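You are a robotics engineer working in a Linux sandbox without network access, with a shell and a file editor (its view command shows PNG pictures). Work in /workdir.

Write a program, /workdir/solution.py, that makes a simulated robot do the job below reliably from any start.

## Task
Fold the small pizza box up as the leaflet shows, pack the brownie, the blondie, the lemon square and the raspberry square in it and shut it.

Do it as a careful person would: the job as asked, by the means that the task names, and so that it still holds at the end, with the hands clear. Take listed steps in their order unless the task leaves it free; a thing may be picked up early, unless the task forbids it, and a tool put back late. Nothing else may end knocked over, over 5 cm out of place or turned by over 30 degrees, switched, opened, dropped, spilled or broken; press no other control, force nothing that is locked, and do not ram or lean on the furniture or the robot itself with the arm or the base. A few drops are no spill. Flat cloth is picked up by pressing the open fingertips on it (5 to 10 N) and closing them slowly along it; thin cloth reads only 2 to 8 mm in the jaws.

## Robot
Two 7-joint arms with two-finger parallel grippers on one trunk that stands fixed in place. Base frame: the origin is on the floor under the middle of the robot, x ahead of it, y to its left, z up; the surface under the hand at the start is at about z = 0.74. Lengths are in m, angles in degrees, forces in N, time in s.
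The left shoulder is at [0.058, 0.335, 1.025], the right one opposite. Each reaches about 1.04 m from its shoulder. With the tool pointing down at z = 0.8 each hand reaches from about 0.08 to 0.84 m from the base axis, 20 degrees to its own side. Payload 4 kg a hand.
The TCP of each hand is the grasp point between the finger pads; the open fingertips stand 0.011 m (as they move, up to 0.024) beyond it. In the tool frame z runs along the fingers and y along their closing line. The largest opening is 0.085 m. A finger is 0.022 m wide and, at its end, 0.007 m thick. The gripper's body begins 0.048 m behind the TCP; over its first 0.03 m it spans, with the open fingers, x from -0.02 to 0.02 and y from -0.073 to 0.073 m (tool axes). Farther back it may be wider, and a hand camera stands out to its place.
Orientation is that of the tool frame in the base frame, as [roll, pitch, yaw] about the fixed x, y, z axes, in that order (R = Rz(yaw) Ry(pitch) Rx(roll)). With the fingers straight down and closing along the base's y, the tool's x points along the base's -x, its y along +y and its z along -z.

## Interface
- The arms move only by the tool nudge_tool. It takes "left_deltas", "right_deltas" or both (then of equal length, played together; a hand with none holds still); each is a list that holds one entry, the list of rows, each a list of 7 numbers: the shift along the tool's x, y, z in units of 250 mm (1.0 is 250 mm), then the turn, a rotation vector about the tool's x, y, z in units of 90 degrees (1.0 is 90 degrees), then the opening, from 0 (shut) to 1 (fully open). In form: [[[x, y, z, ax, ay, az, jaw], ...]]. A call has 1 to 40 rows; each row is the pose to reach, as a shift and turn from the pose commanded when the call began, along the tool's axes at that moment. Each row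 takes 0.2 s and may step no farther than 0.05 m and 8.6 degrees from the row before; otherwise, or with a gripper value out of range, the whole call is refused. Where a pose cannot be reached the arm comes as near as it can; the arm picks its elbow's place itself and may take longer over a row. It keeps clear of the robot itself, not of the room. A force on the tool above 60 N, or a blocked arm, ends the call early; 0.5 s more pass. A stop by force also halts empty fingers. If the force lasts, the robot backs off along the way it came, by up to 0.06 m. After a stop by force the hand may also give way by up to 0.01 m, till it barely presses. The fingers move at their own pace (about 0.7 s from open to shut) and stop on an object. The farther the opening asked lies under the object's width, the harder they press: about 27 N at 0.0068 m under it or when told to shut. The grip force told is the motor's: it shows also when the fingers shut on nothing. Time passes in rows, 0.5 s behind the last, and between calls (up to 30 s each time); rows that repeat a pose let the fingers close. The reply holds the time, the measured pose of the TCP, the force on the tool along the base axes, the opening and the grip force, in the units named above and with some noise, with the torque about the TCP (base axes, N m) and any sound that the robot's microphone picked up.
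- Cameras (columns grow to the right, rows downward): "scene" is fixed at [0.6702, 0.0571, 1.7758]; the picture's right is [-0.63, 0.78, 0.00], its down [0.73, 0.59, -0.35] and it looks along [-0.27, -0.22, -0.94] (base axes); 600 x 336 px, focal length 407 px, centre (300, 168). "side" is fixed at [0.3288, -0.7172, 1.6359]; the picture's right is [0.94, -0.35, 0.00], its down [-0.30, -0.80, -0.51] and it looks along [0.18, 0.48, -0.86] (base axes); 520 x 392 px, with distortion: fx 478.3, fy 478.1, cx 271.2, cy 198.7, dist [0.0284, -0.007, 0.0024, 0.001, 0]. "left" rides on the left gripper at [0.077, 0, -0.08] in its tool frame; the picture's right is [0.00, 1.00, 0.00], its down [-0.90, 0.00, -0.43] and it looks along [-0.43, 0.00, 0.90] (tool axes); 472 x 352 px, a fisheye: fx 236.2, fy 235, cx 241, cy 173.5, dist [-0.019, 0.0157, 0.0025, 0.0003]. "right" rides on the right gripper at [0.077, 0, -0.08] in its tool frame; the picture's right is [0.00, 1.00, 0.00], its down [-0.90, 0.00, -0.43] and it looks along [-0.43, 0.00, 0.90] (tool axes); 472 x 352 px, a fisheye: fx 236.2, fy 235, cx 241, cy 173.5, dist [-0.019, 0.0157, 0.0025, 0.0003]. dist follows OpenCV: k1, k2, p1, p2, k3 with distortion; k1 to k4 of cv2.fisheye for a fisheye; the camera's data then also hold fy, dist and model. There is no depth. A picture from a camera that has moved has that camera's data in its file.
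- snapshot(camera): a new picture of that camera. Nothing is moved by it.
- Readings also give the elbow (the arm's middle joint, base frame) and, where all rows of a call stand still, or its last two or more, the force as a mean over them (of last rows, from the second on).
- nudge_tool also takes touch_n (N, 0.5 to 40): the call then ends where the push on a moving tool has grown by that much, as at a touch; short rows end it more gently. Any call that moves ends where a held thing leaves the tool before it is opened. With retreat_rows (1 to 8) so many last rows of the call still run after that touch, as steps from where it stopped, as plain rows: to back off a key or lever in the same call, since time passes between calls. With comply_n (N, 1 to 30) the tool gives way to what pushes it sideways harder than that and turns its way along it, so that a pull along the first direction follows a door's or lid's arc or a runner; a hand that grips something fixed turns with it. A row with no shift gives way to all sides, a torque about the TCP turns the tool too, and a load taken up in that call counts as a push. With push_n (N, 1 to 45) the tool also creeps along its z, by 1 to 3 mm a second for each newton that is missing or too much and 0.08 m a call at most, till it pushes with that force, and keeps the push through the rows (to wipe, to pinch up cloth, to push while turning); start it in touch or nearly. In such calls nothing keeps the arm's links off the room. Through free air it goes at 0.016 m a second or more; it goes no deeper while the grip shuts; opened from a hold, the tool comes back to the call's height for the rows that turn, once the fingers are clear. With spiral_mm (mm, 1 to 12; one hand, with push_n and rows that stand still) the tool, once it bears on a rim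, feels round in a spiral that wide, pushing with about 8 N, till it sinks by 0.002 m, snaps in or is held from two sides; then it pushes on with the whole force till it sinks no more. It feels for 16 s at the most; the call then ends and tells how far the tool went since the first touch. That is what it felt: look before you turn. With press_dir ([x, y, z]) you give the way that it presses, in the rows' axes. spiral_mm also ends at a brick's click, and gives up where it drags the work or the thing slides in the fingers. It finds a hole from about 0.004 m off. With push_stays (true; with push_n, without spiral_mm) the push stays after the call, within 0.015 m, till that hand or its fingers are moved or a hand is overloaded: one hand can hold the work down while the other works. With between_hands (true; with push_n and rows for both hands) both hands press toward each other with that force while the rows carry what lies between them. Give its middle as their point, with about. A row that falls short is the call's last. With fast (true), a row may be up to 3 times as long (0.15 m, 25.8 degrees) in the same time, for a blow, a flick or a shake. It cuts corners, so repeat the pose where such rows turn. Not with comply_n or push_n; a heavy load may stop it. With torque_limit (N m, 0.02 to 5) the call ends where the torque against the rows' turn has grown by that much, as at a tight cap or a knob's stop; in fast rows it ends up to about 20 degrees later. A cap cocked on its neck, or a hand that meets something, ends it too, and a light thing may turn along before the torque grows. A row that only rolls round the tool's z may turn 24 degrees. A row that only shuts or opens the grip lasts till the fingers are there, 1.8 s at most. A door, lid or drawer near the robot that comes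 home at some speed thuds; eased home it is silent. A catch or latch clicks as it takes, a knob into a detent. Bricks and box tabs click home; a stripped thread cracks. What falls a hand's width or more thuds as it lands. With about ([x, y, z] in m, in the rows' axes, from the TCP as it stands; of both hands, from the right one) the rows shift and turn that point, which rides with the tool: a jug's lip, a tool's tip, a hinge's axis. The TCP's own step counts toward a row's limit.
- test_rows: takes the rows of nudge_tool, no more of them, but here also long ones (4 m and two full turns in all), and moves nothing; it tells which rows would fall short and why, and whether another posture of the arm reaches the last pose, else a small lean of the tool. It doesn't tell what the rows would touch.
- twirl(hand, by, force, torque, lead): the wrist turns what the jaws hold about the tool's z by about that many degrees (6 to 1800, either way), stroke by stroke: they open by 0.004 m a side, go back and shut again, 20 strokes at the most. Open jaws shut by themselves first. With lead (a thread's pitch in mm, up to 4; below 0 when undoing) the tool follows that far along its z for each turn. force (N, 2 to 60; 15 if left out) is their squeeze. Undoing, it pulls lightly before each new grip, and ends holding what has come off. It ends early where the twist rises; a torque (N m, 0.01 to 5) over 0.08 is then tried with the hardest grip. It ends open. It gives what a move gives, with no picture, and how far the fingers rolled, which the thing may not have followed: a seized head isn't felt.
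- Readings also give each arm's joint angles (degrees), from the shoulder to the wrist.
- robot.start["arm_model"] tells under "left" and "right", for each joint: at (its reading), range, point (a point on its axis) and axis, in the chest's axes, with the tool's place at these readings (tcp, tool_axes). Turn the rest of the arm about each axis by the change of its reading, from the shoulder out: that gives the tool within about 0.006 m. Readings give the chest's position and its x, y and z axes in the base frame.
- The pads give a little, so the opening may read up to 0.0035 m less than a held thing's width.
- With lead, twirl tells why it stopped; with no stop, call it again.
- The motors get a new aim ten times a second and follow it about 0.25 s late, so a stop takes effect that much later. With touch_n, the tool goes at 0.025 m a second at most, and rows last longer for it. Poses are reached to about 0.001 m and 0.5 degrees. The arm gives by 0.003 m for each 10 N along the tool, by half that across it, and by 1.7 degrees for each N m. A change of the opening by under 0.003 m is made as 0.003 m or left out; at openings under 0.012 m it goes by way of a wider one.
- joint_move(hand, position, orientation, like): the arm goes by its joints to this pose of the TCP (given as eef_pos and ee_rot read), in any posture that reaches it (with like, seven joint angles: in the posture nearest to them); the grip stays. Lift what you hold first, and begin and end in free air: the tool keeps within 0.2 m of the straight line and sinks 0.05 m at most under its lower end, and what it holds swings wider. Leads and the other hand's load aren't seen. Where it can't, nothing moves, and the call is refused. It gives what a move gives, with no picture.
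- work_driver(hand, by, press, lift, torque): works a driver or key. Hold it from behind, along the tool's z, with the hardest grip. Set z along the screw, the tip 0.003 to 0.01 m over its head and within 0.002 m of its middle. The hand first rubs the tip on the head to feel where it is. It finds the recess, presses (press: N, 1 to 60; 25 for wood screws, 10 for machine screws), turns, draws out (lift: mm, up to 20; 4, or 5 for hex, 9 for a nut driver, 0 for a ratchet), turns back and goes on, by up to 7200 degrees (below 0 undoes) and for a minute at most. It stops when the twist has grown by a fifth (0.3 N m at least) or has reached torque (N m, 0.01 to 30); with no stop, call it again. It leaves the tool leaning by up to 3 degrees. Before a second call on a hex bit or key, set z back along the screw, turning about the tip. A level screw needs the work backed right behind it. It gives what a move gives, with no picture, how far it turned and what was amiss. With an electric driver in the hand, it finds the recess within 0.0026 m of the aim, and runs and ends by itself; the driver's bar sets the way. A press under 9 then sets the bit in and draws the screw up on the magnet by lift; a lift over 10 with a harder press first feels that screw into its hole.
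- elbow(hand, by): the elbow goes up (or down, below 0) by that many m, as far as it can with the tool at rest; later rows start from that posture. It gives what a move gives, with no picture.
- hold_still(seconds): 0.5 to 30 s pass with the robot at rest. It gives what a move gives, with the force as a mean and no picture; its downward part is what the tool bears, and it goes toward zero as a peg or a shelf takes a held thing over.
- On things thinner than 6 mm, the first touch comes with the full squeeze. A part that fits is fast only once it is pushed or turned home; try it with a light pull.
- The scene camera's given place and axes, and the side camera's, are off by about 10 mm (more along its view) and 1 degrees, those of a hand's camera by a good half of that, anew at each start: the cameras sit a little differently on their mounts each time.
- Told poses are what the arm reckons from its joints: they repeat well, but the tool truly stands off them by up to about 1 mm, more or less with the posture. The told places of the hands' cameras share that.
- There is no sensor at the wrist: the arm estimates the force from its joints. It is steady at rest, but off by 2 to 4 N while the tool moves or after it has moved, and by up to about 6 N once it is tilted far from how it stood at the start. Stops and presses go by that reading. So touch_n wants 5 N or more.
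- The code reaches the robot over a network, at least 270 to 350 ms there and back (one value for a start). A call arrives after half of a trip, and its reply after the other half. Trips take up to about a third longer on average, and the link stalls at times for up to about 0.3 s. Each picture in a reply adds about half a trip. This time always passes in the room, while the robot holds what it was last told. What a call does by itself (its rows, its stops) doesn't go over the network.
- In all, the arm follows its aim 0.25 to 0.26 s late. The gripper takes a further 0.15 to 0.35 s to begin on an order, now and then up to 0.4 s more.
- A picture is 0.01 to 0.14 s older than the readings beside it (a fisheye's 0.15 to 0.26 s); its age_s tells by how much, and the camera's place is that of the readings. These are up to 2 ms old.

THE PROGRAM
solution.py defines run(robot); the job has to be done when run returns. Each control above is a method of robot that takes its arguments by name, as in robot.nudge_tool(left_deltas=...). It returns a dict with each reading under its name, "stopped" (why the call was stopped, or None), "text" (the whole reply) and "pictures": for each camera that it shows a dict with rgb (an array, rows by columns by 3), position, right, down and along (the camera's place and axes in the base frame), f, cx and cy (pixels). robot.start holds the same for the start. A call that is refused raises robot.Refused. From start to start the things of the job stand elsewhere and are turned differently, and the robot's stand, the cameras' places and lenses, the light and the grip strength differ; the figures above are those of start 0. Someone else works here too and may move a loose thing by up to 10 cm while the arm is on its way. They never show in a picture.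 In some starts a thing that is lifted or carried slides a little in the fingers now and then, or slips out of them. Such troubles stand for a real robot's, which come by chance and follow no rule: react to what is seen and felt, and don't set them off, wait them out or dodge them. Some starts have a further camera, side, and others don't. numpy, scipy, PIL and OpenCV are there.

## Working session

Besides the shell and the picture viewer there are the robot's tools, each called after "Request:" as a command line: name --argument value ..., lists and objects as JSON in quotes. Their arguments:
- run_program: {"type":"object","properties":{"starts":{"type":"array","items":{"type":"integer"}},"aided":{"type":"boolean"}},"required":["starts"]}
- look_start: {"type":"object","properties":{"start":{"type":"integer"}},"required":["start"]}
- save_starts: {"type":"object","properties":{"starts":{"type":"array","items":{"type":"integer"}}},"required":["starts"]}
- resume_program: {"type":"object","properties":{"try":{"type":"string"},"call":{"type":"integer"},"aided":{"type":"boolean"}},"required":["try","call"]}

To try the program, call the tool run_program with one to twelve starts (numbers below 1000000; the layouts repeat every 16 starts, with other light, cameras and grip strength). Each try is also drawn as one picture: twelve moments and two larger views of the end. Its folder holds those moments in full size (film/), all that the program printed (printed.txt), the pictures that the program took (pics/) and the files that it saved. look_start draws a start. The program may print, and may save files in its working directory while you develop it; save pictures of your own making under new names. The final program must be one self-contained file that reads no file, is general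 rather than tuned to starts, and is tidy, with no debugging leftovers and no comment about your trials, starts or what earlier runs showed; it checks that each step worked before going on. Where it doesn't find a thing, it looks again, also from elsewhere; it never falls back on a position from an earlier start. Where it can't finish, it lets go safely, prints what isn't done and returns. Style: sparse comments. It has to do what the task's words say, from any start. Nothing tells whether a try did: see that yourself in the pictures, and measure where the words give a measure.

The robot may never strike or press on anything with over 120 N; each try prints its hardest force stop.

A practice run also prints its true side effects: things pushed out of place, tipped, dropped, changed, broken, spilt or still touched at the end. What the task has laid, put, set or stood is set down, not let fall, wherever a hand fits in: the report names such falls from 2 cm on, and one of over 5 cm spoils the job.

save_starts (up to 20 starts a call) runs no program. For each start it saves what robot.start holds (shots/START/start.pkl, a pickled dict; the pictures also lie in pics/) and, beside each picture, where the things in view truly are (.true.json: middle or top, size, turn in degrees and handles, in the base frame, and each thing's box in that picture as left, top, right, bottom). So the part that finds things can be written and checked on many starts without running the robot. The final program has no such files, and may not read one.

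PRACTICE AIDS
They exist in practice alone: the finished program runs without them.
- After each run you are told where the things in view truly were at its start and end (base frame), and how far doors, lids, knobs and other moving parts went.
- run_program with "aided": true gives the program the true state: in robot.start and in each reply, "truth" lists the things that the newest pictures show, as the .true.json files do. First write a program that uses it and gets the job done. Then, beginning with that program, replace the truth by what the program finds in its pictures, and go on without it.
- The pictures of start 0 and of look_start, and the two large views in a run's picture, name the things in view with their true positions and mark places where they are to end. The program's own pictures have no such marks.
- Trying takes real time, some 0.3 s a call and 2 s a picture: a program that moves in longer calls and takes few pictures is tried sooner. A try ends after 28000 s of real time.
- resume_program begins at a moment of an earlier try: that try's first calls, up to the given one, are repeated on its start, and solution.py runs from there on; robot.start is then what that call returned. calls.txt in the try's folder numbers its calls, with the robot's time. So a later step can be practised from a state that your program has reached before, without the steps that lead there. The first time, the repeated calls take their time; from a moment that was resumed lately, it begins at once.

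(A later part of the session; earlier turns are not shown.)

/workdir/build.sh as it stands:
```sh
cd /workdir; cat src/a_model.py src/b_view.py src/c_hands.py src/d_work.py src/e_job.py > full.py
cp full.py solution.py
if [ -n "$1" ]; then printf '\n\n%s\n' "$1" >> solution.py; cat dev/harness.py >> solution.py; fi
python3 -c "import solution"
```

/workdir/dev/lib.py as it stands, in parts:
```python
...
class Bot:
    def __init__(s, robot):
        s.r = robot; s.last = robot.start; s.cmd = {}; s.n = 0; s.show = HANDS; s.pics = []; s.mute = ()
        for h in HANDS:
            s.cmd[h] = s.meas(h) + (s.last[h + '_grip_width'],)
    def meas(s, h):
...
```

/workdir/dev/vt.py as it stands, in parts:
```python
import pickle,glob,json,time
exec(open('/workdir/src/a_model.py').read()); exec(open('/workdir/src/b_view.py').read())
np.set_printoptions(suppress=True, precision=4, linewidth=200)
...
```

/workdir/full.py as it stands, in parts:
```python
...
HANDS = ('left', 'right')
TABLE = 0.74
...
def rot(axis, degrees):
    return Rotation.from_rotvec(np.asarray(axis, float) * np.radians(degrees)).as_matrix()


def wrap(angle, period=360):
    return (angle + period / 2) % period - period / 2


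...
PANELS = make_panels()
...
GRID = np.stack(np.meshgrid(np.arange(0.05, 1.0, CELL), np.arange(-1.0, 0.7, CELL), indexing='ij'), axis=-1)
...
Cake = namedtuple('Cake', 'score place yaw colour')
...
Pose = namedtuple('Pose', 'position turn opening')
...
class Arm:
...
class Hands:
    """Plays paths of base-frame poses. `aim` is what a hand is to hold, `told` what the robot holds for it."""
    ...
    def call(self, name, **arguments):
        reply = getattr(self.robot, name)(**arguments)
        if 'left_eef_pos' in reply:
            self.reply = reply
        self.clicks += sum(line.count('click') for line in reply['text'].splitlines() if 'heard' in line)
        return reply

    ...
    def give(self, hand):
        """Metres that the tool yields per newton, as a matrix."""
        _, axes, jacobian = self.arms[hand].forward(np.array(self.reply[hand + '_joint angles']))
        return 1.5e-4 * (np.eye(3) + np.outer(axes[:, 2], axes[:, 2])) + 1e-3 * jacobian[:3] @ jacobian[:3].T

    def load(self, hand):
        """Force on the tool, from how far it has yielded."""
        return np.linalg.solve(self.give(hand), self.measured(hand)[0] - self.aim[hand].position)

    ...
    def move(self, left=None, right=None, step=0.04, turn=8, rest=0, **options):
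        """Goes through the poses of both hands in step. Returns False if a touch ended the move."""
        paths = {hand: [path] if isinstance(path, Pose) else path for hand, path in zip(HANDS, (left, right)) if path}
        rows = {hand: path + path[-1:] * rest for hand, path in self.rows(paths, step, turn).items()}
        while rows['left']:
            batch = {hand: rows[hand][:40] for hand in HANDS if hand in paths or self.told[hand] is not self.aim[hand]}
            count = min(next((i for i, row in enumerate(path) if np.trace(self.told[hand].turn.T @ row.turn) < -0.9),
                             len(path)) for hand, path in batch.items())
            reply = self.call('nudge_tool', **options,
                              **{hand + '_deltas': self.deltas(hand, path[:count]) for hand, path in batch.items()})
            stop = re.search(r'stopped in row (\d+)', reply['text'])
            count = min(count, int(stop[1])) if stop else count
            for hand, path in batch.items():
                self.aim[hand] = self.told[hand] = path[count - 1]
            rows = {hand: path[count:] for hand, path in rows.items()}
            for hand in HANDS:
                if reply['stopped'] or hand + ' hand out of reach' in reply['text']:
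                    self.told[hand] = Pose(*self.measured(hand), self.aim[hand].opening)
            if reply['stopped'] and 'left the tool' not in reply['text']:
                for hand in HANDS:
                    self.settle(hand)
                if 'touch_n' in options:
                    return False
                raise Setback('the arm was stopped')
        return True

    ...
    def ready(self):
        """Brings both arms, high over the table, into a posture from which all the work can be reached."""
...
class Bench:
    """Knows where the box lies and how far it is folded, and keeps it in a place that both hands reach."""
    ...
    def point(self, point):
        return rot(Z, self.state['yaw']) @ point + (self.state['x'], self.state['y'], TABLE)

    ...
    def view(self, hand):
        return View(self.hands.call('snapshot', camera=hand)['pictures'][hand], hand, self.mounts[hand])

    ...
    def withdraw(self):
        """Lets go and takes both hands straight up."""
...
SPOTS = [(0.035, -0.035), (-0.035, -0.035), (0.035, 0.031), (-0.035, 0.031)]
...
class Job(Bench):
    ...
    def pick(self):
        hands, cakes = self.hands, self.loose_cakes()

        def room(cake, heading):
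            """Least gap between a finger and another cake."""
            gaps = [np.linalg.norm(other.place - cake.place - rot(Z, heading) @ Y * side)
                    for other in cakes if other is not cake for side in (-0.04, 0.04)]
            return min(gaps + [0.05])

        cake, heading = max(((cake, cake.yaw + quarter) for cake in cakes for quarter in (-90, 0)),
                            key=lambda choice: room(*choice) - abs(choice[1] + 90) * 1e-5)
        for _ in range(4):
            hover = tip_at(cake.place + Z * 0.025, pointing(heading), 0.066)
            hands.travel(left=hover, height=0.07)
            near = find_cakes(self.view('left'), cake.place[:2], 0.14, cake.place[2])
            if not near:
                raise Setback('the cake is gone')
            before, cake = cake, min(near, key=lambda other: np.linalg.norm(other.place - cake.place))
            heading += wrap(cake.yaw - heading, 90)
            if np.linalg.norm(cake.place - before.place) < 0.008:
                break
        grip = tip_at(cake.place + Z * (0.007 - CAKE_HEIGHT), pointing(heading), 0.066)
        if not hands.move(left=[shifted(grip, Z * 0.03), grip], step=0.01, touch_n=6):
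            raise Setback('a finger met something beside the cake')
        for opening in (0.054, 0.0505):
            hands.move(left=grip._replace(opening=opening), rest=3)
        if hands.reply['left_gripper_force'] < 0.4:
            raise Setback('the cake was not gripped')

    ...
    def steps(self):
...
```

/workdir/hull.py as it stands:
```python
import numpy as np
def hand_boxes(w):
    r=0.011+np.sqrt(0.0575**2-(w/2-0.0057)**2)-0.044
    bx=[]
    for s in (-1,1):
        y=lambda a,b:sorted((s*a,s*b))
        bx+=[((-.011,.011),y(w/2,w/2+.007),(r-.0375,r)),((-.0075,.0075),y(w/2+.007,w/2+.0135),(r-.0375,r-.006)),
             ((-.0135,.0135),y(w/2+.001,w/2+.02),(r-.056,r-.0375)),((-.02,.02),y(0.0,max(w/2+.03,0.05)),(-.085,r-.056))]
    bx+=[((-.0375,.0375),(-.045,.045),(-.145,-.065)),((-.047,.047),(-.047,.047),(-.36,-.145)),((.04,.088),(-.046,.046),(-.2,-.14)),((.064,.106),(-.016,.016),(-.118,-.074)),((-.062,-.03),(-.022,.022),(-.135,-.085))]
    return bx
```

```bash
cd /workdir && cat dev/steps.py; python3 -c "
import json
print(json.dumps(json.load(open('shots/0/pics/000_scene.true.json')))[:3500])"
```

```text
cosd = lambda a: np.cos(np.radians(a))
sind = lambda a: np.sin(np.radians(a))
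SIDE, EAR, WALL, RISE = 0.0864, 0.088, 0.0915, 0.051
OTHER = {'left': 'right', 'right': 'left'}
SIGN = {'left': 1, 'right': -1}
NAMES = {'far': 'left side', 'near': 'right side'}

class Job:
    def __init__(s, b):
        s.b = b; s.table = 0.74; s.locate()
    def locate(s):
        t = tr(s.b)
        if t: s.c, s.B = frame(s.b); s.yaw = np.degrees(np.arctan2(s.B[1, 0], s.B[0, 0]))
    def pose(s, p, heading, lean=(0, 0), w=0.0, off=(0, 0)):
        return tip(s.c + s.B @ np.asarray(p, float), s.B @ aim(heading, *lean), w, off)
    def where(s, h, off=(0, 0)):
        p, R = s.b.meas(h)
        return s.B.T @ (p + R @ np.array([*off, reach(s.b.cmd[h][2])]) - s.c)
    def lag(s, h):
        return s.B.T @ (s.b.meas(h)[0] - s.b.cmd[h][0])
    def travel(s, h, goal, z=0.11):
        p, R, w = s.b.cmd[h]; q, S, v = goal
        top = s.table + z + 0.024
        path = [(np.r_[p[:2], max(p[2], top)], R, w)]
        h0, h1 = (unwrap(h, M) for M in (R, S))
        a, e = path[0][0], np.r_[q[:2], max(q[2], top)]
        if abs(h1 - h0) > 150: path.append(((a + e) / 2, down((h0 + h1) / 2), v))
        s.b.move(**{h: path + [(e, S, v), goal]}); s.b.sync(h)
    def park(s, h):
        s.travel(h, tip([0.4, -0.2 + 0.3 * SIGN[h], s.table + 0.2], down(45 * SIGN[h]), 0.0))
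    def hold(s, h, x, y, heading, lean, depth=0.018):
        s.travel(h, s.pose((x, y, 0.02), heading, lean))
        s.b.move(**{h: s.pose((x, y, 0.005 - depth), heading, lean)}, step=0.005); s.b.show = (h,); s.b.say('hold'); joints(s.b)
        s.locate()
    def slide(s, goal, gyaw):
        b = s.b
        for i in range(4):
            s.locate()
            if np.linalg.norm(s.c[:2] - goal) < 0.012 and abs(s.yaw - gyaw) < 4: return
            g = np.array([0, -0.117, 0]); w = 0.08; turn = (gyaw - s.yaw) * 1.3
            a = s.c + s.B @ g; e = np.r_[goal, s.table] + rot(Z, gyaw) @ g
            s.travel('right', tip(a + Z * 0.015, down(s.yaw - 90), w), 0.05)
            b.move(right=tip(a - Z * 0.004, down(s.yaw - 90), w), step=0.005)
            loops = int(abs(turn) / 16 + 0.8); path = []
            for t in np.linspace(0, 1, 12 * loops + 2)[1:]:
                ph = 2 * np.pi * loops * t
                path.append(tip(a + (e - a) * t + [0.015 * (np.cos(ph) - 1), 0.015 * np.sin(ph), -0.004], down(s.yaw - 90 + turn * t), w))
            b.move(right=path, step=0.012)
            b.shift('right', Z * 0.03); b.angles()
    def fold(s, h, hinge, out, length, heading, over, wait=9, lean=(0, 0), name=None):
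        b = s.b; b.show = (h,)
        H, n = np.r_[hinge, 0.0], np.r_[out, 0.0]
        at = lambda r, z: s.pose(H + n * (r + 0.007) + Z * z, heading, lean)
        arc = lambda a, r: at(r * cosd(a), r * sind(a))
        s.travel(h, at(length + 0.005, 0.015))
        for pre in (0.016, 0.02, 0.024):
            r = length - pre
            b.move(**{h: [at(length + 0.005, -0.007), at(r, -0.007)] + [at((r + 0.002) * cosd(a), (length - 0.004) * sind(a) - 0.002) for a in (8, 16, 24, 32)]}, step=0.004, rest=12)
            held = s.lag(h) @ n > 0.004; b.say('lift'); b.angles()
            b.move(**{h: [at(length + 0.007, length * 0.4), at(length + 0.007, 0.003)]}, step=0.012); b.angles()
            if held: break
        r = length - 0.012; s.locate()
        path = [at(length + 0.004, -0.002), at(r, -0.002)] + [arc(a, r) for a in range(10, 91, 10)]
        b.move(**{h: path}, step=0.006); b.say('up'); b.angles()
        s.locate()
        def press(a):
            q = r + 0.014 * np.clip((a - 125) / 40, 0, 1) * (length < 0.045)
            return at(q * cosd(a) + 0.0015 * sind(a), 0.0015 + min(q, length) * sind(a) - 0.0015 * cosd(a))
        b.move(**{h: [press(a) for a in np.linspace(95, over, 10)]}, step=0.008); b.call('hold_still', seconds=wait); b.say('held'); b.angles()
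        b.move(**{h: [press(a) for a in np.linspace(over, 75, 7)] + [at(r * 0.4, 0.07)]}, step=0.015); b.angles()
    def fold2(s, h, hinge, out, length, heading, over, wait=9, lean=(0, 0)):
        b = s.b; b.show = (h,)
        H, n = np.r_[hinge, 0.0], np.r_[out, 0.0]
        at = lambda r, z: s.pose(H + n * (r + 0.007) + Z * z, heading, lean)
        r = length - 0.012
        s.travel(h, at(0.015, 0.028), 0.08)
        def press(a):
            q = r + 0.014 * np.clip((a - 125) / 40, 0, 1)
            return at(q * cosd(a) + 0.0015 * sind(a), 0.0015 + min(q, length) * sind(a) - 0.0015 * cosd(a))
        b.move(**{h: [press(a) for a in np.linspace(95, over, 10)]}, step=0.008); b.call('hold_still', seconds=wait); b.say('held'); b.angles()
        b.move(**{h: [press(a) for a in np.linspace(over, 75, 7)] + [at(r * 0.4, 0.07)]}, step=0.015); b.angles()
    def ear(s, h, sx, sy, heading, over=152, lean=(0, 0), side=90):
        b = s.b; b.show = (h,); z = 0.022; r = 0.036
        H = np.array([sx * (SIDE + 0.035 / np.tan(np.radians(side))), sy * EAR, z])
        def at(a):
            d, t = np.array([-sx * sind(a), sy * cosd(a), 0]), np.array([-sx * cosd(a), -sy * sind(a), 0])
            return s.pose(H + r * d - t * (0.0015 + 0.01 * abs(t[0]) + 0.011 * abs(t[1])), heading, lean)
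        s.travel(h, at(-75), 0.08)
        b.move(**{h: [at(a) for a in np.linspace(-60, 90, 11)]}, step=0.012); b.say('ear 90'); b.angles()
        b.move(**{h: [at(a) for a in np.linspace(100, over, 6)]}, step=0.012)
        b.call('hold_still', seconds=9); b.say('ear held'); b.angles()
        b.move(**{h: [at(a) for a in np.linspace(over, 70, 6)]}, step=0.015); b.shift(h, Z * 0.06); b.angles()

def unwrap(h, R):
    a = np.degrees(np.arctan2(R[1, 0], R[0, 0]))
    mid = -50 if h == 'left' else 20
    return (a - mid + 180) % 360 - 180 + mid

def sides(j):
    j.hold('right', 0.04, 0, -30, (12, -24), 0.014)
    j.fold('left', (-SIDE, 0), (-1, 0), 0.05, 90, 174)
    j.park('left'); j.park('right')
    j.hold('left', -0.035, 0, -180, (-4, 24))
    j.fold('right', (SIDE, 0), (1, 0), 0.05, -90, 174)

def ears(j):
    j.ear('right', 1, -1, -90)
    j.ear('right', -1, -1, -90, lean=(6, 0))
    j.park('right'); j.park('left')
    j.hold('right', 0, -0.048, 0, (0, -25), 0.016)
    j.ear('left', -1, 1, 90)
    j.ear('left', 1, 1, 90)

def square(j):
    for sx in (1, -1):
        at = lambda d: j.pose((sx * (SIDE + 0.0085 + d), 0.05, 0.036), 90)
        j.travel('left', at(0.018), 0.07)
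        j.b.move(left=[at(-0.006), at(0.01)], step=0.004); j.b.angles()

def chain(a, c, s):
    """point (y, z) on the outer face of the inner wall, s from its crease; a: front wall, c: both top creases"""
    e = lambda t: np.array([cosd(t), sind(t)])
    return np.array([WALL, 0.0015]) + RISE * e(a) + 0.0069 * e(a + c / 2) + s * e(a + c) + 0.0015 * e(a + c - 90)

def front(j):
    b = j.b; h = 'left'
    b.show = (h,)
    at = lambda y, z: j.pose((0, y + 0.007, z), 0)
    edge, top = 0.197, 0.146
    j.travel(h, at(edge + 0.005, 0.015))
    path = [at(edge + 0.005, -0.006), at(edge - 0.011, -0.006)] + [at(top + (0.039 + a * 5e-5) * cosd(a), 0.046 * sind(a) - 0.002) for a in range(8, 57, 8)]
    b.move(left=path, step=0.004, rest=15); b.say('lift'); b.angles()
    b.move(left=[at(edge - 0.005, 0.03), at(edge + 0.006, 0.015), at(edge + 0.005, 0.002)], step=0.012); b.angles()
    log('CALL', b.n)
    for a, c, s, pre in [(0, 16, .037, .001), (6, 28, .037, .004), (15, 42, .036, .004), (35, 52, .036, .004), (60, 55, .036, .003), (90, 55, .036, .002), (93, 80, .036, 0), (93, 100, .036, 0), (93, 115, .036, 0), (93, 130, .036, 0)]:
        y, z = chain(a, c, s)
        b.move(left=at(y - pre, z), step=0.006); b.say(f'curl {a} {c}'); b.angles()
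        if b.force(h)[2] > 20: break
    b.call('hold_still', seconds=8); b.angles(); b.snap('left', 'curl'); b.snap('right', 'curl')
    b.move(left=[at(*chain(a, c, 0.036)) for a, c in [(90, 100), (80, 75), (55, 60)]] + [at(0.15, 0.1)], step=0.012); b.angles(); b.snap('right', 'free')
    log('CALL', b.n)

def pinch(j):
    b = j.b; b.show = ('left',)
    def jaws(o, i):
        o, i = np.array(o), np.array(i); d = i - o
        return j.pose((0, *(o + i) / 2), 0, (0, np.degrees(np.arctan2(d[1], -d[0]))), np.linalg.norm(d))
    def wide(a):
        o = np.array([WALL + 0.04 * cosd(a) + 0.0015 * sind(a), 0.0015 + 0.04 * sind(a) - 0.0015 * cosd(a)])
        return jaws(o, o + 0.084 * np.array([-cosd(50), sind(50)]))
    p, R, w = wide(35)
    b.move(left=[(p + j.B @ [0, 0.03, 0.06], R, w), (p + j.B @ [0, 0.025, 0.015], R, w), (p, R, w)]); b.sync('left'); joints(b)
    b.move(left=[wide(a) for a in (45, 60, 75, 93)], step=0.008); b.say('upright'); b.angles(); b.snap('right', 'upright')
    for c, zo in [(50, .04), (75, .04), (100, .037), (120, .03), (140, .022), (155, .017), (168, .015), (180, .014)]:
        b.move(left=jaws((WALL - 0.0005, zo), chain(92, c, 0.037)), step=0.004, turn=3, rest=2); b.say(f'pinch {c}'); b.angles()
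    b.move(left=j.pose((0, 0.088, 0.012), 0, w=0.0), rest=4); b.say('shut'); b.angles()
    b.call('hold_still', seconds=5); b.say('wait'); b.angles()
    b.snap('right', 'pinched'); log('CALL', b.n)
    b.move(left=j.pose((0, 0.088, 0.014), 0, w=0.03), rest=4); b.say('open'); b.angles()
    b.shift('left', Z * 0.1); b.angles(); b.snap('left', 'done')
    log('CALL', b.n)

def see(b, cams=('side', 'left')):
    t = {}
    for c in cams:
        for d in b.call('snapshot', camera=c)['truth']: t[d['name']] = d
    b.angles(list(t.values()))

CAKES = ('brownie', 'blondie', 'lemon square', 'raspberry square')
def pack(j):
    b = j.b; b.show = ('left',)
    for name, (x, y) in zip(CAKES, [(0.036, -0.034), (-0.036, -0.034), (0.036, 0.026), (-0.036, 0.026)]):
        t = {d['name']: d for d in b.call('snapshot', camera='scene')['truth'] + b.call('snapshot', camera='side')['truth']}
        c = np.array(t[name]['centre']); yaw = (t[name]['yaw'] + 45) % 90 - 45 - 90
        g = lambda z, w: tip(np.r_[c[:2], c[2] + z], down(yaw), w)
        j.travel('left', g(-0.004, 0.066), 0.09)
        for w in (0.054, 0.051):
            b.move(left=g(-0.004, w), rest=3); pass
        j.locate()
        p, R, _ = j.pose((x, y, 0.003 + 0.008), -90, w=w)
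        j.travel('left', (p + Z * 0.01, R, w), 0.09)
        b.move(left=(p, R, w), step=0.004, rest=1)
        b.move(left=(p, R, w + 0.007), rest=3); b.shift('left', Z * 0.08)
        log([(d['name'], d['centre'], d['yaw']) for d in b.last['truth'] if d['name'] == name])
    b.snap('left', 'packed')



def lid(j):
    j.hold('left', 0, -0.222, -90, (0, 36), 0.026)
    j.fold('right', (0.0825, -0.226), (1, 0), 0.0395, -90, 168, lean=(0, -18)); j.locate()
    j.fold('right', (-0.0825, -0.226), (-1, 0), 0.0395, -90, 168, lean=(0, -18)); j.locate()
    j.fold('right', (0, -0.3155), (0, -1), 0.0425, 0, 112)

def back(j):
    b = j.b
    b.shift('left', Z * 0.045); b.sync('left'); j.locate()
    j.travel('left', j.pose((0, 0.14, 0.1), -90, (0, 35)))
    j.hold('right', 0, -0.168, -90, (0, -15), 0.014); b.show = ('left',)
    lean = 35
    def at(a, pre):
        n, t, u = np.array([cosd(a), sind(a)]), np.array([-sind(a), cosd(a)]), np.array([-cosd(lean), sind(lean)])
        along = 0.031 - 0.011 * (u @ t) if u @ n < 0 else 0.009 + 0.011 * (u @ t)
        y, z = np.array([-WALL, 0.0015]) + n * (0.1845 - pre + 0.011 * abs(u @ n)) + t * along
        return j.pose((0, y, z), -90, (0, lean))
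    j.travel('left', at(0, -0.015), 0.09)
    b.move(left=at(0, 0.008), step=0.005); b.say('touch')
    b.move(left=[at(x, 0.008 - 0.003 * x / 90) for x in range(5, 91, 5)], step=0.02); b.say(f'tray'); b.angles()
    b.call('hold_still', seconds=9)
    L = [at(a, 0.005) for a in range(80, -1, -10)] + [at(0, 0), at(0, -0.01)]
    Rr = [b.cmd['right']] * 6 + [j.pose((0, -WALL - 0.0765 * cosd(a), 0.0765 * sind(a) + 0.005), -90, (0, a * 0.4 - 15)) for a in range(0, 71, 14)]
    b.move(left=L, right=Rr, step=0.048); see(b)
    b.shift('right', Z * 0.15); j.travel('right', j.pose((0, -0.37, 0.15), 0, (0, -20)), 0.2); see(b); j.locate()

def shut(j):
    b = j.b; b.show = HANDS; j.locate()
    crease = lambda a: np.array([-WALL - RISE * cosd(a), 0.0015 + RISE * sind(a)])
    on = lambda a, e, s: crease(a) + s * np.array([-cosd(e), sind(e)]) + 0.0015 * np.array([-sind(e), -cosd(e)])
    at = lambda y, z, lean=-30, w=0.0: j.pose((0, y, z), 0, (0, lean), w, off=(0, -w / 2 - 0.007))
    push = lambda y, z: j.pose((0, y, z), -90, (0, 20), off=(0.011, 0))
    j.travel('left', j.pose((0, 0.096, 0.03), -90, (0, 35), off=(0.011, 0)), 0.1)
    j.travel('right', at(-0.36, 0.03), 0.15)
    b.move(right=[at(-0.295, 0.025)] + [at(*on(a, a, 0.16)) for a in (15, 30, 45, 60, 75, 90)] + [at(*on(90, 110, 0.155))], step=0.025); b.say('up'); see(b, ('left',))
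    b.move(left=push(0.14, 0.09))
    b.move(right=[at(*on(90, e, s), -30, w) for e, s, w in [(120, .13, .02), (130, .11, .05), (140, .09, .082), (150, .075, .082), (160, .072, .082)]], step=0.015); see(b, ('left',))
    def clamp(phi, gap=-0.001):
        y, z = on(90, 180 - phi, 0.072)
        return at(y, z, -phi - 10, (y + 0.093 + gap) / cosd(phi + 10) - 0.007)
    b.move(right=clamp(17), step=0.005, rest=3); b.say('clamp'); see(b, ('left',)); b.snap('side'); b.snap('left'); log('CALL', b.n)
    b.move(left=[push(0.112, 0.088), push(0.097, 0.082), push(0.085, 0.074), push(0.066, 0.07)], step=0.005); b.say('flap'); see(b, ('left',)); b.snap('left')
    for phi, y, z in [(14, 0.067, 0.064), (11, 0.07, 0.062), (8, 0.074, 0.062)]:
        b.move(left=push(y, z), right=clamp(phi), step=0.004); b.say(f'down {phi}'); see(b, ('left',))
    b.move(left=push(0.11, 0.07), step=0.01); see(b, ('left',))
    b.move(right=[clamp(a) for a in (4, 0, -4)], step=0.004); b.say('closed'); see(b, ('left',))
    b.call('hold_still', seconds=10)
    b.move(right=[clamp(0, 0.008), clamp(12, 0.008)], step=0.004, rest=2); b.shift('right', Z * 0.1); see(b)
    b.call('hold_still', seconds=20); see(b); b.snap('side'); b.snap('left')
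{"time_s": 0.0, "things": [{"name": "small pizza box", "centre": [0.404, -0.208, 0.741], "size": [0.173, 0.183, 0.003], "yaw": -162.0, "tilt": 0, "foot_top_z": [0.74, 0.743], "box": [238, 132, 324, 211]}, {"name": "brownie", "centre": [0.428, 0.1, 0.762], "size": [0.052, 0.052, 0.024], "yaw": 12.0, "tilt": 0, "foot_top_z": [0.75, 0.774], "box": [357, 233, 384, 262]}, {"name": "small pizza box inside", "top": [0.404, -0.209, 0.743], "size": [0.146, 0.146], "yaw": -162.0}, {"name": "blondie", "centre": [0.513, 0.114, 0.762], "size": [0.052, 0.052, 0.024], "yaw": 5.0, "tilt": 0, "foot_top_z": [0.75, 0.774], "box": [340, 263, 370, 293]}, {"name": "lemon square", "centre": [0.412, 0.199, 0.762], "size": [0.052, 0.052, 0.024], "yaw": 7.0, "tilt": 0, "foot_top_z": [0.75, 0.774], "box": [392, 253, 422, 282]}, {"name": "raspberry square", "centre": [0.497, 0.213, 0.762], "size": [0.052, 0.052, 0.024], "yaw": 14.0, "tilt": 0, "foot_top_z": [0.75, 0.774], "box": [378, 285, 406, 314]}, {"name": "small pizza box left side", "centre": [0.51, -0.172, 0.741], "moves": "turns", "axis": [0.32, -0.95, 0.0], "pivot": [0.486, -0.18, 0.741], "now": 0.0, "shut_open": [90.0, 0.0], "box": [232, 188, 301, 228]}, {"name": "small pizza box left back ear", "centre": [0.547, -0.283, 0.741], "handles": [[0.544, -0.307, 0.741]], "moves": "turns", "axis": [-0.95, -0.32, 0.0], "pivot": [0.539, -0.256, 0.741], "now": 0.0, "shut_open": [90.0, 0.0], "box": [213, 182, 239, 204]}, {"name": "small pizza box back wall", "centre": [0.441, -0.319, 0.741], "moves": "turns", "axis": [-0.95, -0.32, 0.0], "pivot": [0.433, -0.294, 0.741], "now": -0.0, "shut_open": [90.0, 0.0], "box": [221, 131, 263, 187]}, {"name": "small pizza box left front ear", "centre": [0.473, -0.061, 0.741], "handles": [[0.456, -0.042, 0.741]],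 "moves": "turns", "axis": [0.95, 0.32, 0.0], "pivot": [0.483, -0.088, 0.741], "now": -0.0, "shut_open": [90.0, 0.0], "box": [295, 212, 322, 233]}, {"name": "small pizza box front wall", "centre": [0.367, -0.096, 0.741], "moves": "turns", "axis": [0.95, 0.32, 0.0], "pivot": [0.375, -0.121, 0.741], "now": -0.0, "shut_open": [90.0, 0.0], "box": [303, 153, 342, 218]}, {"name": "pizza box leaflet", "centre": [0.76, -0.247, 0.873], "size": [0.42, 0.193, 0.265], "yaw": -80.0, "tilt": 0, "foot_top_z": [0.74, 1.005], "box": [35, 194, 271, 336]}, {"name": "small pizza box left lid wing", "centre": [0.574, -0.396, 0.741], "handles": [[0.592, -0.403, 0.741]], "moves": "turns", "axis": [0.32, -0.95, 0.0], "pivot": [0.554, -0.399, 0.741], "now": 0.0, "shut_open": [90.0, 0.0], "box": [164, 159, 219, 187]}, {"name": "small pizza box wall top", "centre": [0.358, -0.069, 0.741], "moves": "turns", "axis": [0.95, 0.32, 0.0], "pivot": [0.359, -0.072, 0.741], "now": -0.0, "shut_open": [90.0, 0.0], "box": [322, 160, 344, 217]}, {"name": "small pizza box right side", "centre": [0.297, -0.243, 0.741], "moves": "turns", "axis": [-0.32, 0.95, 0.0], "pivot": [0.322, -0.235, 0.741], "now": 0.0, "shut_open": [90.0, 0.0], "box": [264, 122, 329, 153]}, {"name": "small pizza box lid", "centre": [0.476, -0.425, 0.741], "moves": "turns", "axis": [-0.95, -0.32, 0.0], "pivot": [0.449, -0.343, 0.741], "now": 0.0, "shut_open": [90.0, 0.0], "box": [163, 108, 226, 180]}]}
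```

```bash
cd /workdir && cat > dev/harness.py <<'EOF'
import pickle, sys, base64, zlib, time as _time, traceback
np.set_printoptions(suppress=True, precision=4, linewidth=200)
_TN={'left side':'far side','right side':'near side','left lid wing':'far wing','right lid wing':'near wing','lid flap':'flap','left front ear':'far front ear','left back ear':'far back ear','right front ear':'near front ear','right back ear':'near back ear'}
_L=[]; _P=[]; _CK={}; _T={}; _N=[0]; _J=[None]; _C={}
def _ab(n): return ''.join(w[0] for w in n.split()) if ' ' in n else n
def _upd(truth):
    ch=[]
    for d in truth or []:
        n=d['name']; new={}
        if n=='small pizza box': new=dict(x=d['centre'][0],y=d['centre'][1],yaw=wrap(d['yaw']+180),tilt=d.get('tilt',0))
        elif n.startswith('small pizza box') and 'now' in d: new={_TN.get(n[16:],n[16:]):d['now']}
        elif n in ('brownie','blondie','lemon square','raspberry square'):
            if n not in _C or np.linalg.norm(np.subtract(_C[n][:3],d['centre']))>.004:
                if n in _C: ch.append(f"{n[:4]}={d['centre']}/{d['yaw']}")
                _C[n]=[*d['centre'],d['yaw']]
        for k,v in new.items():
            tol=.0015 if k in 'xy' else .9 if k in('yaw','tilt') else 1.9
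            if abs(_T.get('_'+k,0)-v)>tol: ch.append(f"{_ab(k)}={v:.3f}" if k in 'xy' else f"{_ab(k)}={v:.0f}"); _T['_'+k]=v
            _T[k]=v
    return ' '.join(ch)
class _Proxy:
    def __init__(s,r): s.r=r; s.start=r.start; s.Refused=r.Refused
    def __getattr__(s,name):
        def f(**kw):
            st=[]; fr=sys._getframe(1)
            while fr:
                if fr.f_code.co_name not in ('call','move','go','work','wait','view','<lambda>','<listcomp>','run','_run','f','g','<module>') and fr.f_code.co_filename==f.__code__.co_filename and not fr.f_code.co_name.startswith('_'): st.append(f'{fr.f_code.co_name}')
                fr=fr.f_back
            try: r=getattr(s.r,name)(**kw)
            except s.r.Refused as e:
                _N[0]+=1; _L.append(f'REFUSED {st} {e}'); raise
            _N[0]+=1
            ch=_upd(r.get('truth'))
            if name=='snapshot':
                p=dict(r['pictures'][kw['camera']]); p.update(cam=kw['camera'],tag=f'{len(_P)} {st[0]}<{st[min(1,len(st)-1)]}',truth=dict(_T),cakes=dict(_C),state=dict(_J[0].state),mount=_J[0].mounts.get(kw['camera'],np.zeros(6)).copy()); _P.append(p)
                if ch: _L.append(f'[{_N[0]}] snap {len(_P)-1} {ch}')
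                return r
            F=' '.join(f"{h[0].upper()}{np.round(r[h+'_wrist_force']).astype(int).tolist()}".replace(' ','') for h in HANDS if np.linalg.norm(r[h+'_wrist_force'])>5.5)
            G=' '.join(f"g{h[0]}={r[h+'_grip_width']:.4f}/{r[h+'_gripper_force']}" for h in HANDS if r[h+'_gripper_force']>0.2 and _J[0].hands.aim[h].opening+r[h+'_grip_width']>0.003)
            extra=[l[:160] for l in r['text'].split('\n') if not l.startswith(('time','left_','right_','chest','left joints','right joints','truth')) and 'as much as was asked' not in l and l.strip() and ('heard' in l or 'short' in l or 'reach' in l or 'stopped' in l)]
            if ch or extra or G or st[0] not in ('travel','ready') : _L.append(f"[{_N[0]}] {r['time']:.0f}s {'<'.join(st[:2])} {F} {G} {ch}"+''.join('\n     !! '+l for l in extra))
            return r
        return f
_refit=Bench.refit
def _r2(self,views,spans=(14,9,5,3,3)):
    try: _refit(self,views,spans)
    except Setback: _L.append('   refit FAILED'); raise
    finally:
        s=self.state
        if 'x' in _T:
            e=[(s['x']-_T['x'])*1000,(s['y']-_T['y'])*1000,wrap(s['yaw']-_T['yaw'])]
            _L.append(f"   fit p{len(_P)-1} err {e[0]:.1f} {e[1]:.1f} {e[2]:.1f} sh{_S[0]:.2f} "+' '.join(f"{_ab(k)}={s[k]:.0f}/{_T.get(k,0):.0f}" for k in PANELS if s.get(k) and abs(s[k]-_T.get(k,0))>5))
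Bench.refit=_r2
_S=[0]; _fit=fit
def fit(*a,**k):
    r=_fit(*a,**k); _S[0]=r[2]; return r
_measure=Bench.measure
def _m2(self,name,*a,**k):
    r=_measure(self,name,*a,**k); _L.append(f'   MEASURE {name} {r:.0f} true {_T.get(name,0):.0f}'); return r
Bench.measure=_m2
_init=Job.__init__
def _i2(self,robot):
    _J[0]=self; _init(self,robot)
    if RESUME:
        d=pickle.loads(zlib.decompress(base64.b64decode(RESUME)))
        _N[0]=d.pop('N'); _T.update(d.pop('T')); _C.update(d.pop('C')); h=d.pop('hands')
        self.hands.aim={k:Pose(*v) for k,v in h[0].items()}
        self.hands.told={k:(self.hands.aim[k] if v is None else Pose(*v)) for k,v in h[1].items()}
        for k in HANDS: self.hands.arms[k].__dict__.update(h[2][k])
        d['contact']=d['contact'] and Pose(*d['contact']); self.__dict__.update(d)
Job.__init__=_i2
_steps=Job.steps
def _s2(self):
    def wrapped(i,name,step):
        def g(attempt):
            if not attempt:
                d={k:v for k,v in self.__dict__.items() if k!='hands'}; H=self.hands
                d.update(N=_N[0],T=_T,C=_C,contact=self.contact and tuple(self.contact),hands=({k:tuple(v) for k,v in H.aim.items()},{k:None if v is H.aim[k] else tuple(v) for k,v in H.told.items()},{k:v.__dict__ for k,v in H.arms.items()}))
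                _CK[i]=(_N[0],base64.b64encode(zlib.compress(pickle.dumps(d))).decode())
            _L.append(f'=== {i} {name} (attempt {attempt}) call {_N[0]} t={self.hands.reply["time"]:.0f}')
            if attempt>=TRIES: raise KeyboardInterrupt
            try: step(attempt)
            except Setback as e:
                _L.append(f'   SETBACK {e}')
                if attempt+1>=TRIES and TRIES<3: raise KeyboardInterrupt
                raise
        return g
    return [(n,wrapped(i,n,s)) for i,(n,s) in enumerate(_steps(self))][FIRST:LAST+1]
Job.steps=_s2
_run=run
def run(robot):
    try:
        _run(_Proxy(robot))
    except KeyboardInterrupt: pass
    except Exception: _L.append(traceback.format_exc())
    finally:
        _L.append('END '+' '.join(f'{_ab(k)}={v:.0f}' for k,v in _T.items() if k[0]!='_' and k not in 'xy')+f' t={_J[0].hands.reply["time"]:.0f} cpu={_time.process_time():.0f}')
        open('log.txt','w').write('\n'.join(_L)+'\n'); pickle.dump(_P,open('pics.pkl','wb')); pickle.dump(_CK,open('ck.pkl','wb'))
EOF
cat > mk.py <<'EOF'
# python3 mk.py [last] [tries] [try first]  -> dev solution.py
import sys,pickle,glob,subprocess
a=sys.argv[1:]+[None]*4
last=int(a[0] or 99); tries=int(a[1] or 3); first=0; res=''
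if a[2]:
    d=sorted(glob.glob(f'runs/{a[2]}*'))[-1]; first=int(a[3]); n,res=pickle.load(open(d+'/ck.pkl','rb'))[first]; print('resume',d[5:],'call',n)
src=''.join(open(f).read() for f in sorted(glob.glob('src/*.py')))
open('full.py','w').write(src)
open('solution.py','w').write(src+f'\n\nFIRST,LAST,TRIES={first},{last},{tries}\nRESUME={res!r}\n'+open('dev/harness.py').read())
subprocess.run([sys.executable,'-c','import solution'])
EOF
cat > dev/dry.py <<'EOF'
import sys,pickle,itertools,inspect
sys.path.insert(0,'/workdir')
exec(''.join(open(f'/workdir/src/{f}').read() for f in sorted(__import__('os').listdir('/workdir/src'))))
from hull import hand_boxes
np.set_printoptions(suppress=True, precision=3, linewidth=200)
start=pickle.load(open('/workdir/shots/0/start.pkl','rb'))
def cloud(w):
    P=[]
    for b in hand_boxes(w):
        g=[np.linspace(lo,hi,max(2,int((hi-lo)/.012)+1)) for lo,hi in b]; P.append(np.array(list(itertools.product(*g))))
    return np.vstack(P)
def gap(a,b):
    P=cloud(a.opening)@a.turn.T+a.position; Q=(P-b.position)@b.turn
    return min(np.linalg.norm(np.maximum(np.maximum(np.array(bx)[:,0]-Q,Q-np.array(bx)[:,1]),0),axis=1).min() for bx in hand_boxes(b.opening))
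class Fake:
    class Refused(Exception): pass
    def __init__(s):
        s.start=start; s.p={h:Pose(np.array(start[h+'_eef_pos']),Rotation.from_euler('xyz',start[h+'_ee_rot'],degrees=True).as_matrix(),.085) for h in HANDS}
        s.arms={h:Arm(start,h) for h in HANDS}; s.t=0; s.worst={}; s.n=0
    def reply(s):
        s.n+=1
        r={'text':'heard: click','stopped':None,'time':s.t,'pictures':{}}
        for h in HANDS:
            r[h+'_eef_pos']=s.p[h].position; r[h+'_ee_rot']=Rotation.from_matrix(s.p[h].turn).as_euler('xyz',degrees=True); r[h+'_joint angles']=[0,30,-25,90,0,60,0]; r[h+'_gripper_force']=2; r[h+'_grip_width']=s.p[h].opening
        return r
    def note(s,kind,val,info):
        st=[f.function for f in inspect.stack() if f.function not in ('note','nudge_tool','call','move','go','work','check','<module>','run','<lambda>')]
        ln=[f.lineno for f in inspect.stack() if f.function==st[0]][0]
        k=(CUR[0],kind,'<'.join(st[:2]),ln)
        if k not in s.worst or val<s.worst[k][0]: s.worst[k]=(val,info)
    def check(s,hs):
        if np.linalg.norm(s.p['left'].position-s.p['right'].position)<.4:
            g=gap(s.p['left'],s.p['right'])
            if g<.015: s.note('gap',round(g,3),'')
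        for h in hs:
            p=s.p[h]; w=p.position-p.turn[:,2]*.31; sh=np.array([.058,.335*(1 if h=='left' else -1),1.025]); d=np.linalg.norm(w-sh)
            if d>.72: s.note('far '+h,round(.735-d,3),p.position)
            if d<.27: s.note('close '+h,round(d-.243,3),p.position)
            hd=np.degrees(np.arctan2(p.turn[1,0],p.turn[0,0])); az=np.degrees(np.arctan2(*(w-sh)[1::-1])); q=wrap(hd-az)
            if abs(q)>165: s.note('j7 '+h,round(175-abs(q)),(round(hd),round(az)))
            if p.position[2]<TABLE+.06:
                low=(cloud(p.opening)@p.turn.T+p.position)[:,2]; 
                body=low[cloud(p.opening)[:,2]<-.02].min()-low.min()
                if body<.01: s.note('body '+h,round(body,3),'')
    def nudge_tool(s,left_deltas=None,right_deltas=None,**o):
        base=dict(s.p); D={h:d[0] for h,d in zip(HANDS,(left_deltas,right_deltas)) if d}
        n={len(d) for d in D.values()}; assert len(n)==1 and 1<=max(n)<=40,n
        for i in range(max(n)):
            for h,d in D.items():
                r=np.array(d[i]); b=base[h]; q=Pose(b.position+b.turn@r[:3]*.25,b.turn@rot(r[3:6],90),r[6]*.085)
                if np.linalg.norm(q.position-s.p[h].position)>.05 or Rotation.from_matrix(q.turn.T@s.p[h].turn).magnitude()>np.radians(8.6): s.note('ROW',0,h)
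                s.p[h]=q
            s.check(D); s.t+=.2
        s.t+=1.2
        return s.reply()
    def joint_move(s,hand,position,orientation,like):
        s.p[hand]=Pose(np.array(position),Rotation.from_euler('xyz',orientation,degrees=True).as_matrix(),s.p[hand].opening); s.t+=4; return s.reply()
    def hold_still(s,seconds): s.t+=seconds; return s.reply()
CUR=['']
gx,gy=map(float,sys.argv[1:3]); sx,sy,syaw=map(float,sys.argv[3:6])
Bench.view=lambda s,h:None
Bench.refit=lambda s,*a,**k:None
Bench.measure=lambda s,n,*a,**k:s.state[n]
def _survey(s):
    s.hands.ready(); s.state=dict(x=sx,y=sy,yaw=syaw); s.goal=np.array([gx,gy,0]); s.table=np.ones(GRID.shape[:2],np.uint8); s.clearance=s.table*1.0
Bench.survey=_survey
Hands.load=lambda s,h: np.array([20.,20,30])*np.sign(J.point((0,0,0))*0+ (s.aim[h].position-J.point((0,-.226 if 'wing' in CUR[0] else 0,0))))*[1,1,0]+[0,0,30]
def find_cakes(v,m,reach,top):
    if reach<.12: return [Cake(1,J.point((*sp,.03)),0,0) for sp in SPOTS]
    return [Cake(1,np.array([x,y,top]),10,0) for x in (.4,.49) for y in (.12,.21)]
R=Fake(); J=Job(R)
for name,step in J.steps():
    CUR[0]=name; t=R.t
    step(0); print(name,round(R.t-t),end='; ')
J.withdraw(); print('\ntotal',R.t,R.n)
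for k,v in R.worst.items(): print(k,*v)
EOF
time python3 dev/dry.py .45 -.16 .404 -.208 18
```

```text
find the box 11; slide it into place 14; near side 42; far side 48; far back ear 20; near back ear 21; near front ear 37; far front ear 21; front wall 116; far wing 45; near wing 30; flap 32; back wall 42; cake 1 29; cake 2 28; cake 3 27; cake 4 27; shut the lid 70; 
total 666.2000000000072 183
('find the box', 'j7 left', 'travel<ready', 481) 4 (-180, -9)
('find the box', 'j7 right', 'travel<ready', 481) 4 (-180, 9)
('near side', 'gap', 'fold<side', 750) 0.005 
('near side', 'gap', 'fold<side', 752) 0.005 
('far side', 'gap', 'travel<park', 481) 0.008 
('far side', 'gap', 'fold<side', 750) 0.0 
('far side', 'gap', 'fold<side', 752) 0.0 
('front wall', 'gap', 'travel<lock_front', 481) 0.0 
('front wall', 'gap', 'lock_front<front', 850) 0.008 
('front wall', 'gap', 'lock_front<front', 852) 0.008 
('front wall', 'gap', 'lock_front<front', 855) 0.01 
('far wing', 'gap', 'fold<wing', 750) 0.0 
('far wing', 'gap', 'fold<wing', 752) 0.0 
('near wing', 'gap', 'fold<wing', 750) 0.0 
('near wing', 'gap', 'fold<wing', 752) 0.0 
real	0m5.517s
user	0m5.459s
sys	0m0.098s
```

```bash
cd /workdir && python3 mk.py 8 2
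```

```text
(no output)
```

Request:
run_program --starts '[0]' --aided true

```text
start 0: the program ran to its end; ended at 397 s after 162 calls; force stops 1, the hardest at 60 N; side effects: bake box is still touched; picture: runs/035_start0/film.png
truly, at the start (base frame, m): small pizza box middle [0.404, -0.208, 0.741], turned -162.0 degrees; brownie middle [0.428, 0.1, 0.762], turned 12.0 degrees; small pizza box inside top [0.404, -0.209, 0.743], turned -162.0 degrees; blondie middle [0.513, 0.114, 0.762], turned 5.0 degrees; lemon square middle [0.412, 0.199, 0.762], turned 7.0 degrees; raspberry square middle [0.497, 0.213, 0.762], turned 14.0 degrees; small pizza box left side middle [0.51, -0.172, 0.741], turned to 0.0 degrees (shut 90.0, open 0.0); small pizza box left back ear middle [0.547, -0.283, 0.741], turned to 0.0 degrees (shut 90.0, open 0.0); small pizza box back wall middle [0.441, -0.319, 0.741], turned to -0.0 degrees (shut 90.0, open 0.0); small pizza box left front ear middle [0.473, -0.061, 0.741], turned to -0.0 degrees (shut 90.0, open 0.0); small pizza box front wall middle [0.367, -0.096, 0.741], turned to -0.0 degrees (shut 90.0, open 0.0); pizza box leaflet middle [0.76, -0.247, 0.873], turned -80.0 degrees; small pizza box left lid wing middle [0.574, -0.396, 0.741], turned to 0.0 degrees (shut 90.0, open 0.0); small pizza box wall top middle [0.358, -0.069, 0.741], turned to -0.0 degrees (shut 90.0, open 0.0); small pizza box right side middle [0.297, -0.243, 0.741], turned to 0.0 degrees (shut 90.0, open 0.0); small pizza box lid middle [0.476, -0.425, 0.741], turned to 0.0 degrees (shut 90.0, open 0.0)
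truly, at the end (base frame, m): small pizza box middle [0.459, -0.176, 0.741], turned -168.0 degrees; brownie middle [0.428, 0.1, 0.762], turned 12.0 degrees; small pizza box inside top [0.459, -0.178, 0.743], turned -168.0 degrees; blondie middle [0.513, 0.114, 0.762], turned 5.0 degrees; lemon square middle [0.412, 0.199, 0.762], turned 7.0 degrees; raspberry square middle [0.497, 0.213, 0.762], turned 14.0 degrees; small pizza box right side middle [0.376, -0.193, 0.767], turned to 94.7 degrees (shut 90.0, open 0.0); small pizza box right back ear middle [0.401, -0.308, 0.767], turned to -0.2 degrees (shut 90.0, open 0.0); small pizza box front wall middle [0.435, -0.061, 0.742], turned to 0.7 degrees (shut 90.0, open 0.0); small pizza box right front ear middle [0.335, -0.089, 0.768], turned to -40.7 degrees (shut 90.0, open 0.0); small pizza box left side middle [0.545, -0.157, 0.767], turned to 86.0 degrees (shut 90.0, open 0.0); small pizza box back wall middle [0.483, -0.291, 0.741], turned to 0.0 degrees (shut 90.0, open 0.0); small pizza box left back ear middle [0.536, -0.249, 0.769], turned to 90.9 degrees (shut 90.0, open 0.0); small pizza box wall top middle [0.429, -0.033, 0.742], turned to -0.0 degrees (shut 90.0, open 0.0); small pizza box right lid wing middle [0.408, -0.425, 0.742], turned to 0.2 degrees (shut 90.0, open 0.0); small pizza box lid middle [0.507, -0.4, 0.742], turned to -0.0 degrees (shut 90.0, open 0.0)
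truly, parts that move: small pizza box left side turns from 90 (shut) to 0 (open) degrees: 0 at the start, 0 to 158.8 on the way, 86 at the end; small pizza box left back ear turns from 90 (shut) to 0 (open) degrees: 0 at the start, -71.9 to 153.8 on the way, 90.9 at the end; small pizza box back wall turns from 90 (shut) to 0 (open) degrees: -0 at the start, -0 to 0.1 on the way, 0 at the end; small pizza box left front ear turns from 90 (shut) to 0 (open) degrees: -0 at the start, -71.9 to -0 on the way, -39.9 at the end; small pizza box front wall turns from 90 (shut) to 0 (open) degrees: -0 at the start, -0 to 1 on the way, 0.7 at the end; small pizza box left lid wing turns from 90 (shut) to 0 (open) degrees: 0 at the start, 0 to 0.1 on the way, 0.1 at the end; small pizza box wall top turns from 90 (shut) to 0 (open) degrees: -0 at the start, -0 to -0 on the way, -0 at the end; small pizza box right side turns from 90 (shut) to 0 (open) degrees: 0 at the start, 0 to 159.2 on the way, 94.7 at the end
near side: the finger slipped off the near side
near back ear: the arm was stopped
```

```bash
cd /workdir; cat runs/035_start0/log.txt | cut -c1-220
```

```text
=== 0 find the box (attempt 0) call 0 t=0
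[1] 2s travel<ready   x=0.404 y=-0.208 yaw=18
[13] 50s travel<survey   
     !! left hand out of reach, approached as far as the arm can: row 3 (row 3: joint 6 at its end (1 is at the shoulder); short by 0.004 m and 0.0 degrees)
=== 1 slide it into place (attempt 0) call 18 t=59
[19] 64s travel<park  gl=0.0000/21.5 gr=0.0000/21.7 
   fit p9 err -1.1 -0.9 0.3 sh0.97 
[23] 76s slide   x=0.428 y=-0.192 yaw=8
   fit p11 err -0.7 -1.2 0.3 sh0.98 
   fit p13 err -0.9 -1.7 0.2 sh0.96 
[30] 91s slide   x=0.435 y=-0.190 yaw=5
   fit p15 err -0.8 -0.7 0.3 sh1.00 
   fit p17 err -0.7 -0.9 0.3 sh0.96 
[37] 106s slide   x=0.440 yaw=4
   fit p19 err -1.5 -1.0 -0.1 sh0.98 
   fit p21 err -1.5 -0.9 -0.1 sh0.98 
[44] 120s slide   x=0.442 y=-0.188 yaw=3
   fit p23 err -0.9 -1.3 0.2 sh0.99 
=== 2 near side (attempt 0) call 46 t=120
   fit p25 err -0.8 -1.2 0.2 sh0.95 
[51] 131s hold<side R[1,-1,27]  
   fit p27 err -1.3 -1.8 0.3 sh1.00 
[55] 137s fold<side R[1,-1,27]  
[56] 141s fold<side R[6,-1,28]  
   SETBACK the finger slipped off the near side
[57] 143s withdraw<regroup   
[64] 159s travel<park  gr=0.0000/21.8 
   fit p29 err -0.5 -1.5 0.2 sh1.00 
=== 2 near side (attempt 1) call 64 t=159
   fit p31 err -1.2 -1.2 0.2 sh0.93 
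[69] 168s hold<side R[1,-1,28]  
   fit p33 err -1.3 -1.9 0.2 sh1.00 
[73] 174s fold<side R[1,-1,28]  
[74] 179s fold<side L[-15,-2,1] R[8,0,29]  ns=26
[75] 182s fold<side L[-5,6,12] R[3,0,28]  ns=85
   fit p35 err -1.0 -4.1 0.3 sh0.97 
[78] 185s fold<side L[-6,11,25] R[4,-1,28]  ns=147 nbe=-27 nfe=-27
[79] 195s fold<side L[0,3,14] R[2,-2,29]  ns=159 nbe=-73 nfe=-73
[80] 198s fold<side R[2,-2,30]  ns=94 nbe=-41 nfe=-41
   fit p36 err -1.7 -0.5 0.2 sh1.00 
   MEASURE near side 96 true 94
=== 3 far side (attempt 0) call 82 t=200
[83] 204s travel<park   x=0.440
   fit p38 err -1.0 -1.1 0.4 sh0.99 
[88] 216s hold<side L[0,1,28]  
   fit p40 err -0.9 1.1 0.5 sh0.99 
[92] 222s fold<side L[0,2,28]  
[93] 226s fold<side L[-6,0,28] R[14,1,0]  fs=26
[94] 229s fold<side L[0,0,29] R[8,0,14]  fs=77
   fit p42 err -0.0 1.3 0.4 sh0.95 
[97] 233s fold<side L[0,0,28] R[4,0,24]  fs=145 ffe=-22 fbe=-21
[98] 243s fold<side L[-1,0,29] R[2,0,12]  fs=159 ffe=-72 fbe=-72
[99] 246s fold<side L[-1,1,29]  fs=94 ffe=-40 fbe=-40
   fit p43 err -0.1 -0.5 0.2 sh0.95 
   MEASURE far side 94 true 94
=== 4 far back ear (attempt 0) call 101 t=248
   fit p45 err -0.1 -0.4 0.3 sh0.97 
[105] 256s ear L[-2,2,28]  x=0.436 y=-0.190 yaw=2 fbe=154 fs=87
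[106] 266s ear L[-2,2,28]  
[107] 269s ear L[-2,1,28]  fbe=91
   fit p46 err -1.2 -0.5 -0.4 sh0.97 
   MEASURE far back ear 89 true 91
=== 5 near back ear (attempt 0) call 108 t=269
   fit p48 err -0.2 0.6 -0.4 sh0.99 
[112] 278s ear L[0,4,4]  x=0.446 y=-0.176 yaw=11 nbe=1 ns=126
     !! stopped in row 19 (left hand): the force on the tool passed its limit at 60 N (the readings are from after the stop); the commanded pose is now the measured one
   SETBACK the arm was stopped
[113] 280s withdraw<regroup   
[114] 282s travel<withdraw   x=0.451 y=-0.174 yaw=12 nbe=-3 ns=95
[121] 301s travel<park  gr=0.0000/19.6 
   fit p50 err -0.7 -1.5 -0.4 sh0.98 
=== 5 near back ear (attempt 1) call 121 t=301
   fit p52 err -1.4 -1.8 -0.3 sh0.97 
[126] 314s slide<hold   x=0.449 y=-0.185 yaw=5
   fit p54 err -0.9 -1.4 0.3 sh0.99 
   fit p56 err -0.9 -1.5 0.3 sh1.00 fbe=86/91
[133] 329s slide<hold   y=-0.187 yaw=4
   fit p58 err -0.9 -1.6 -0.0 sh0.99 fbe=85/91
   fit p60 err -1.4 -1.8 0.0 sh1.00 fbe=84/91
[140] 344s slide<hold   
   fit p62 err -0.7 -1.0 -0.4 sh0.99 fbe=82/91
   fit p64 err -0.8 -1.0 -0.4 sh1.00 fbe=81/91
[147] 358s slide<hold   yaw=3
   fit p66 err -0.9 -1.3 0.1 sh0.99 fbe=80/91
   fit p68 err -0.2 -1.6 -0.0 sh0.98 
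[155] 375s hold<ear L[0,2,27]  
   fit p70 err -0.3 -0.1 0.2 sh1.00 
[159] 384s ear L[12,9,30]  x=0.460 y=-0.174 yaw=11 ns=136
[160] 394s ear L[11,9,30]  
[161] 396s ear L[10,8,29]  y=-0.176 yaw=12 ns=95 nbe=-0
   refit FAILED
   fit p71 err -9.3 -12.1 -8.8 sh0.25 nbe=90/-0
   SETBACK the box is not where it was
END yaw=12 tilt=0 bw=0 nbe=-0 ns=95 fbe=91 fs=86 lid=-0 nw=0 fw=1 nfe=-41 wt=-0 ffe=-40 iw=-0 fw=0 flap=0 t=396 cpu=6
```

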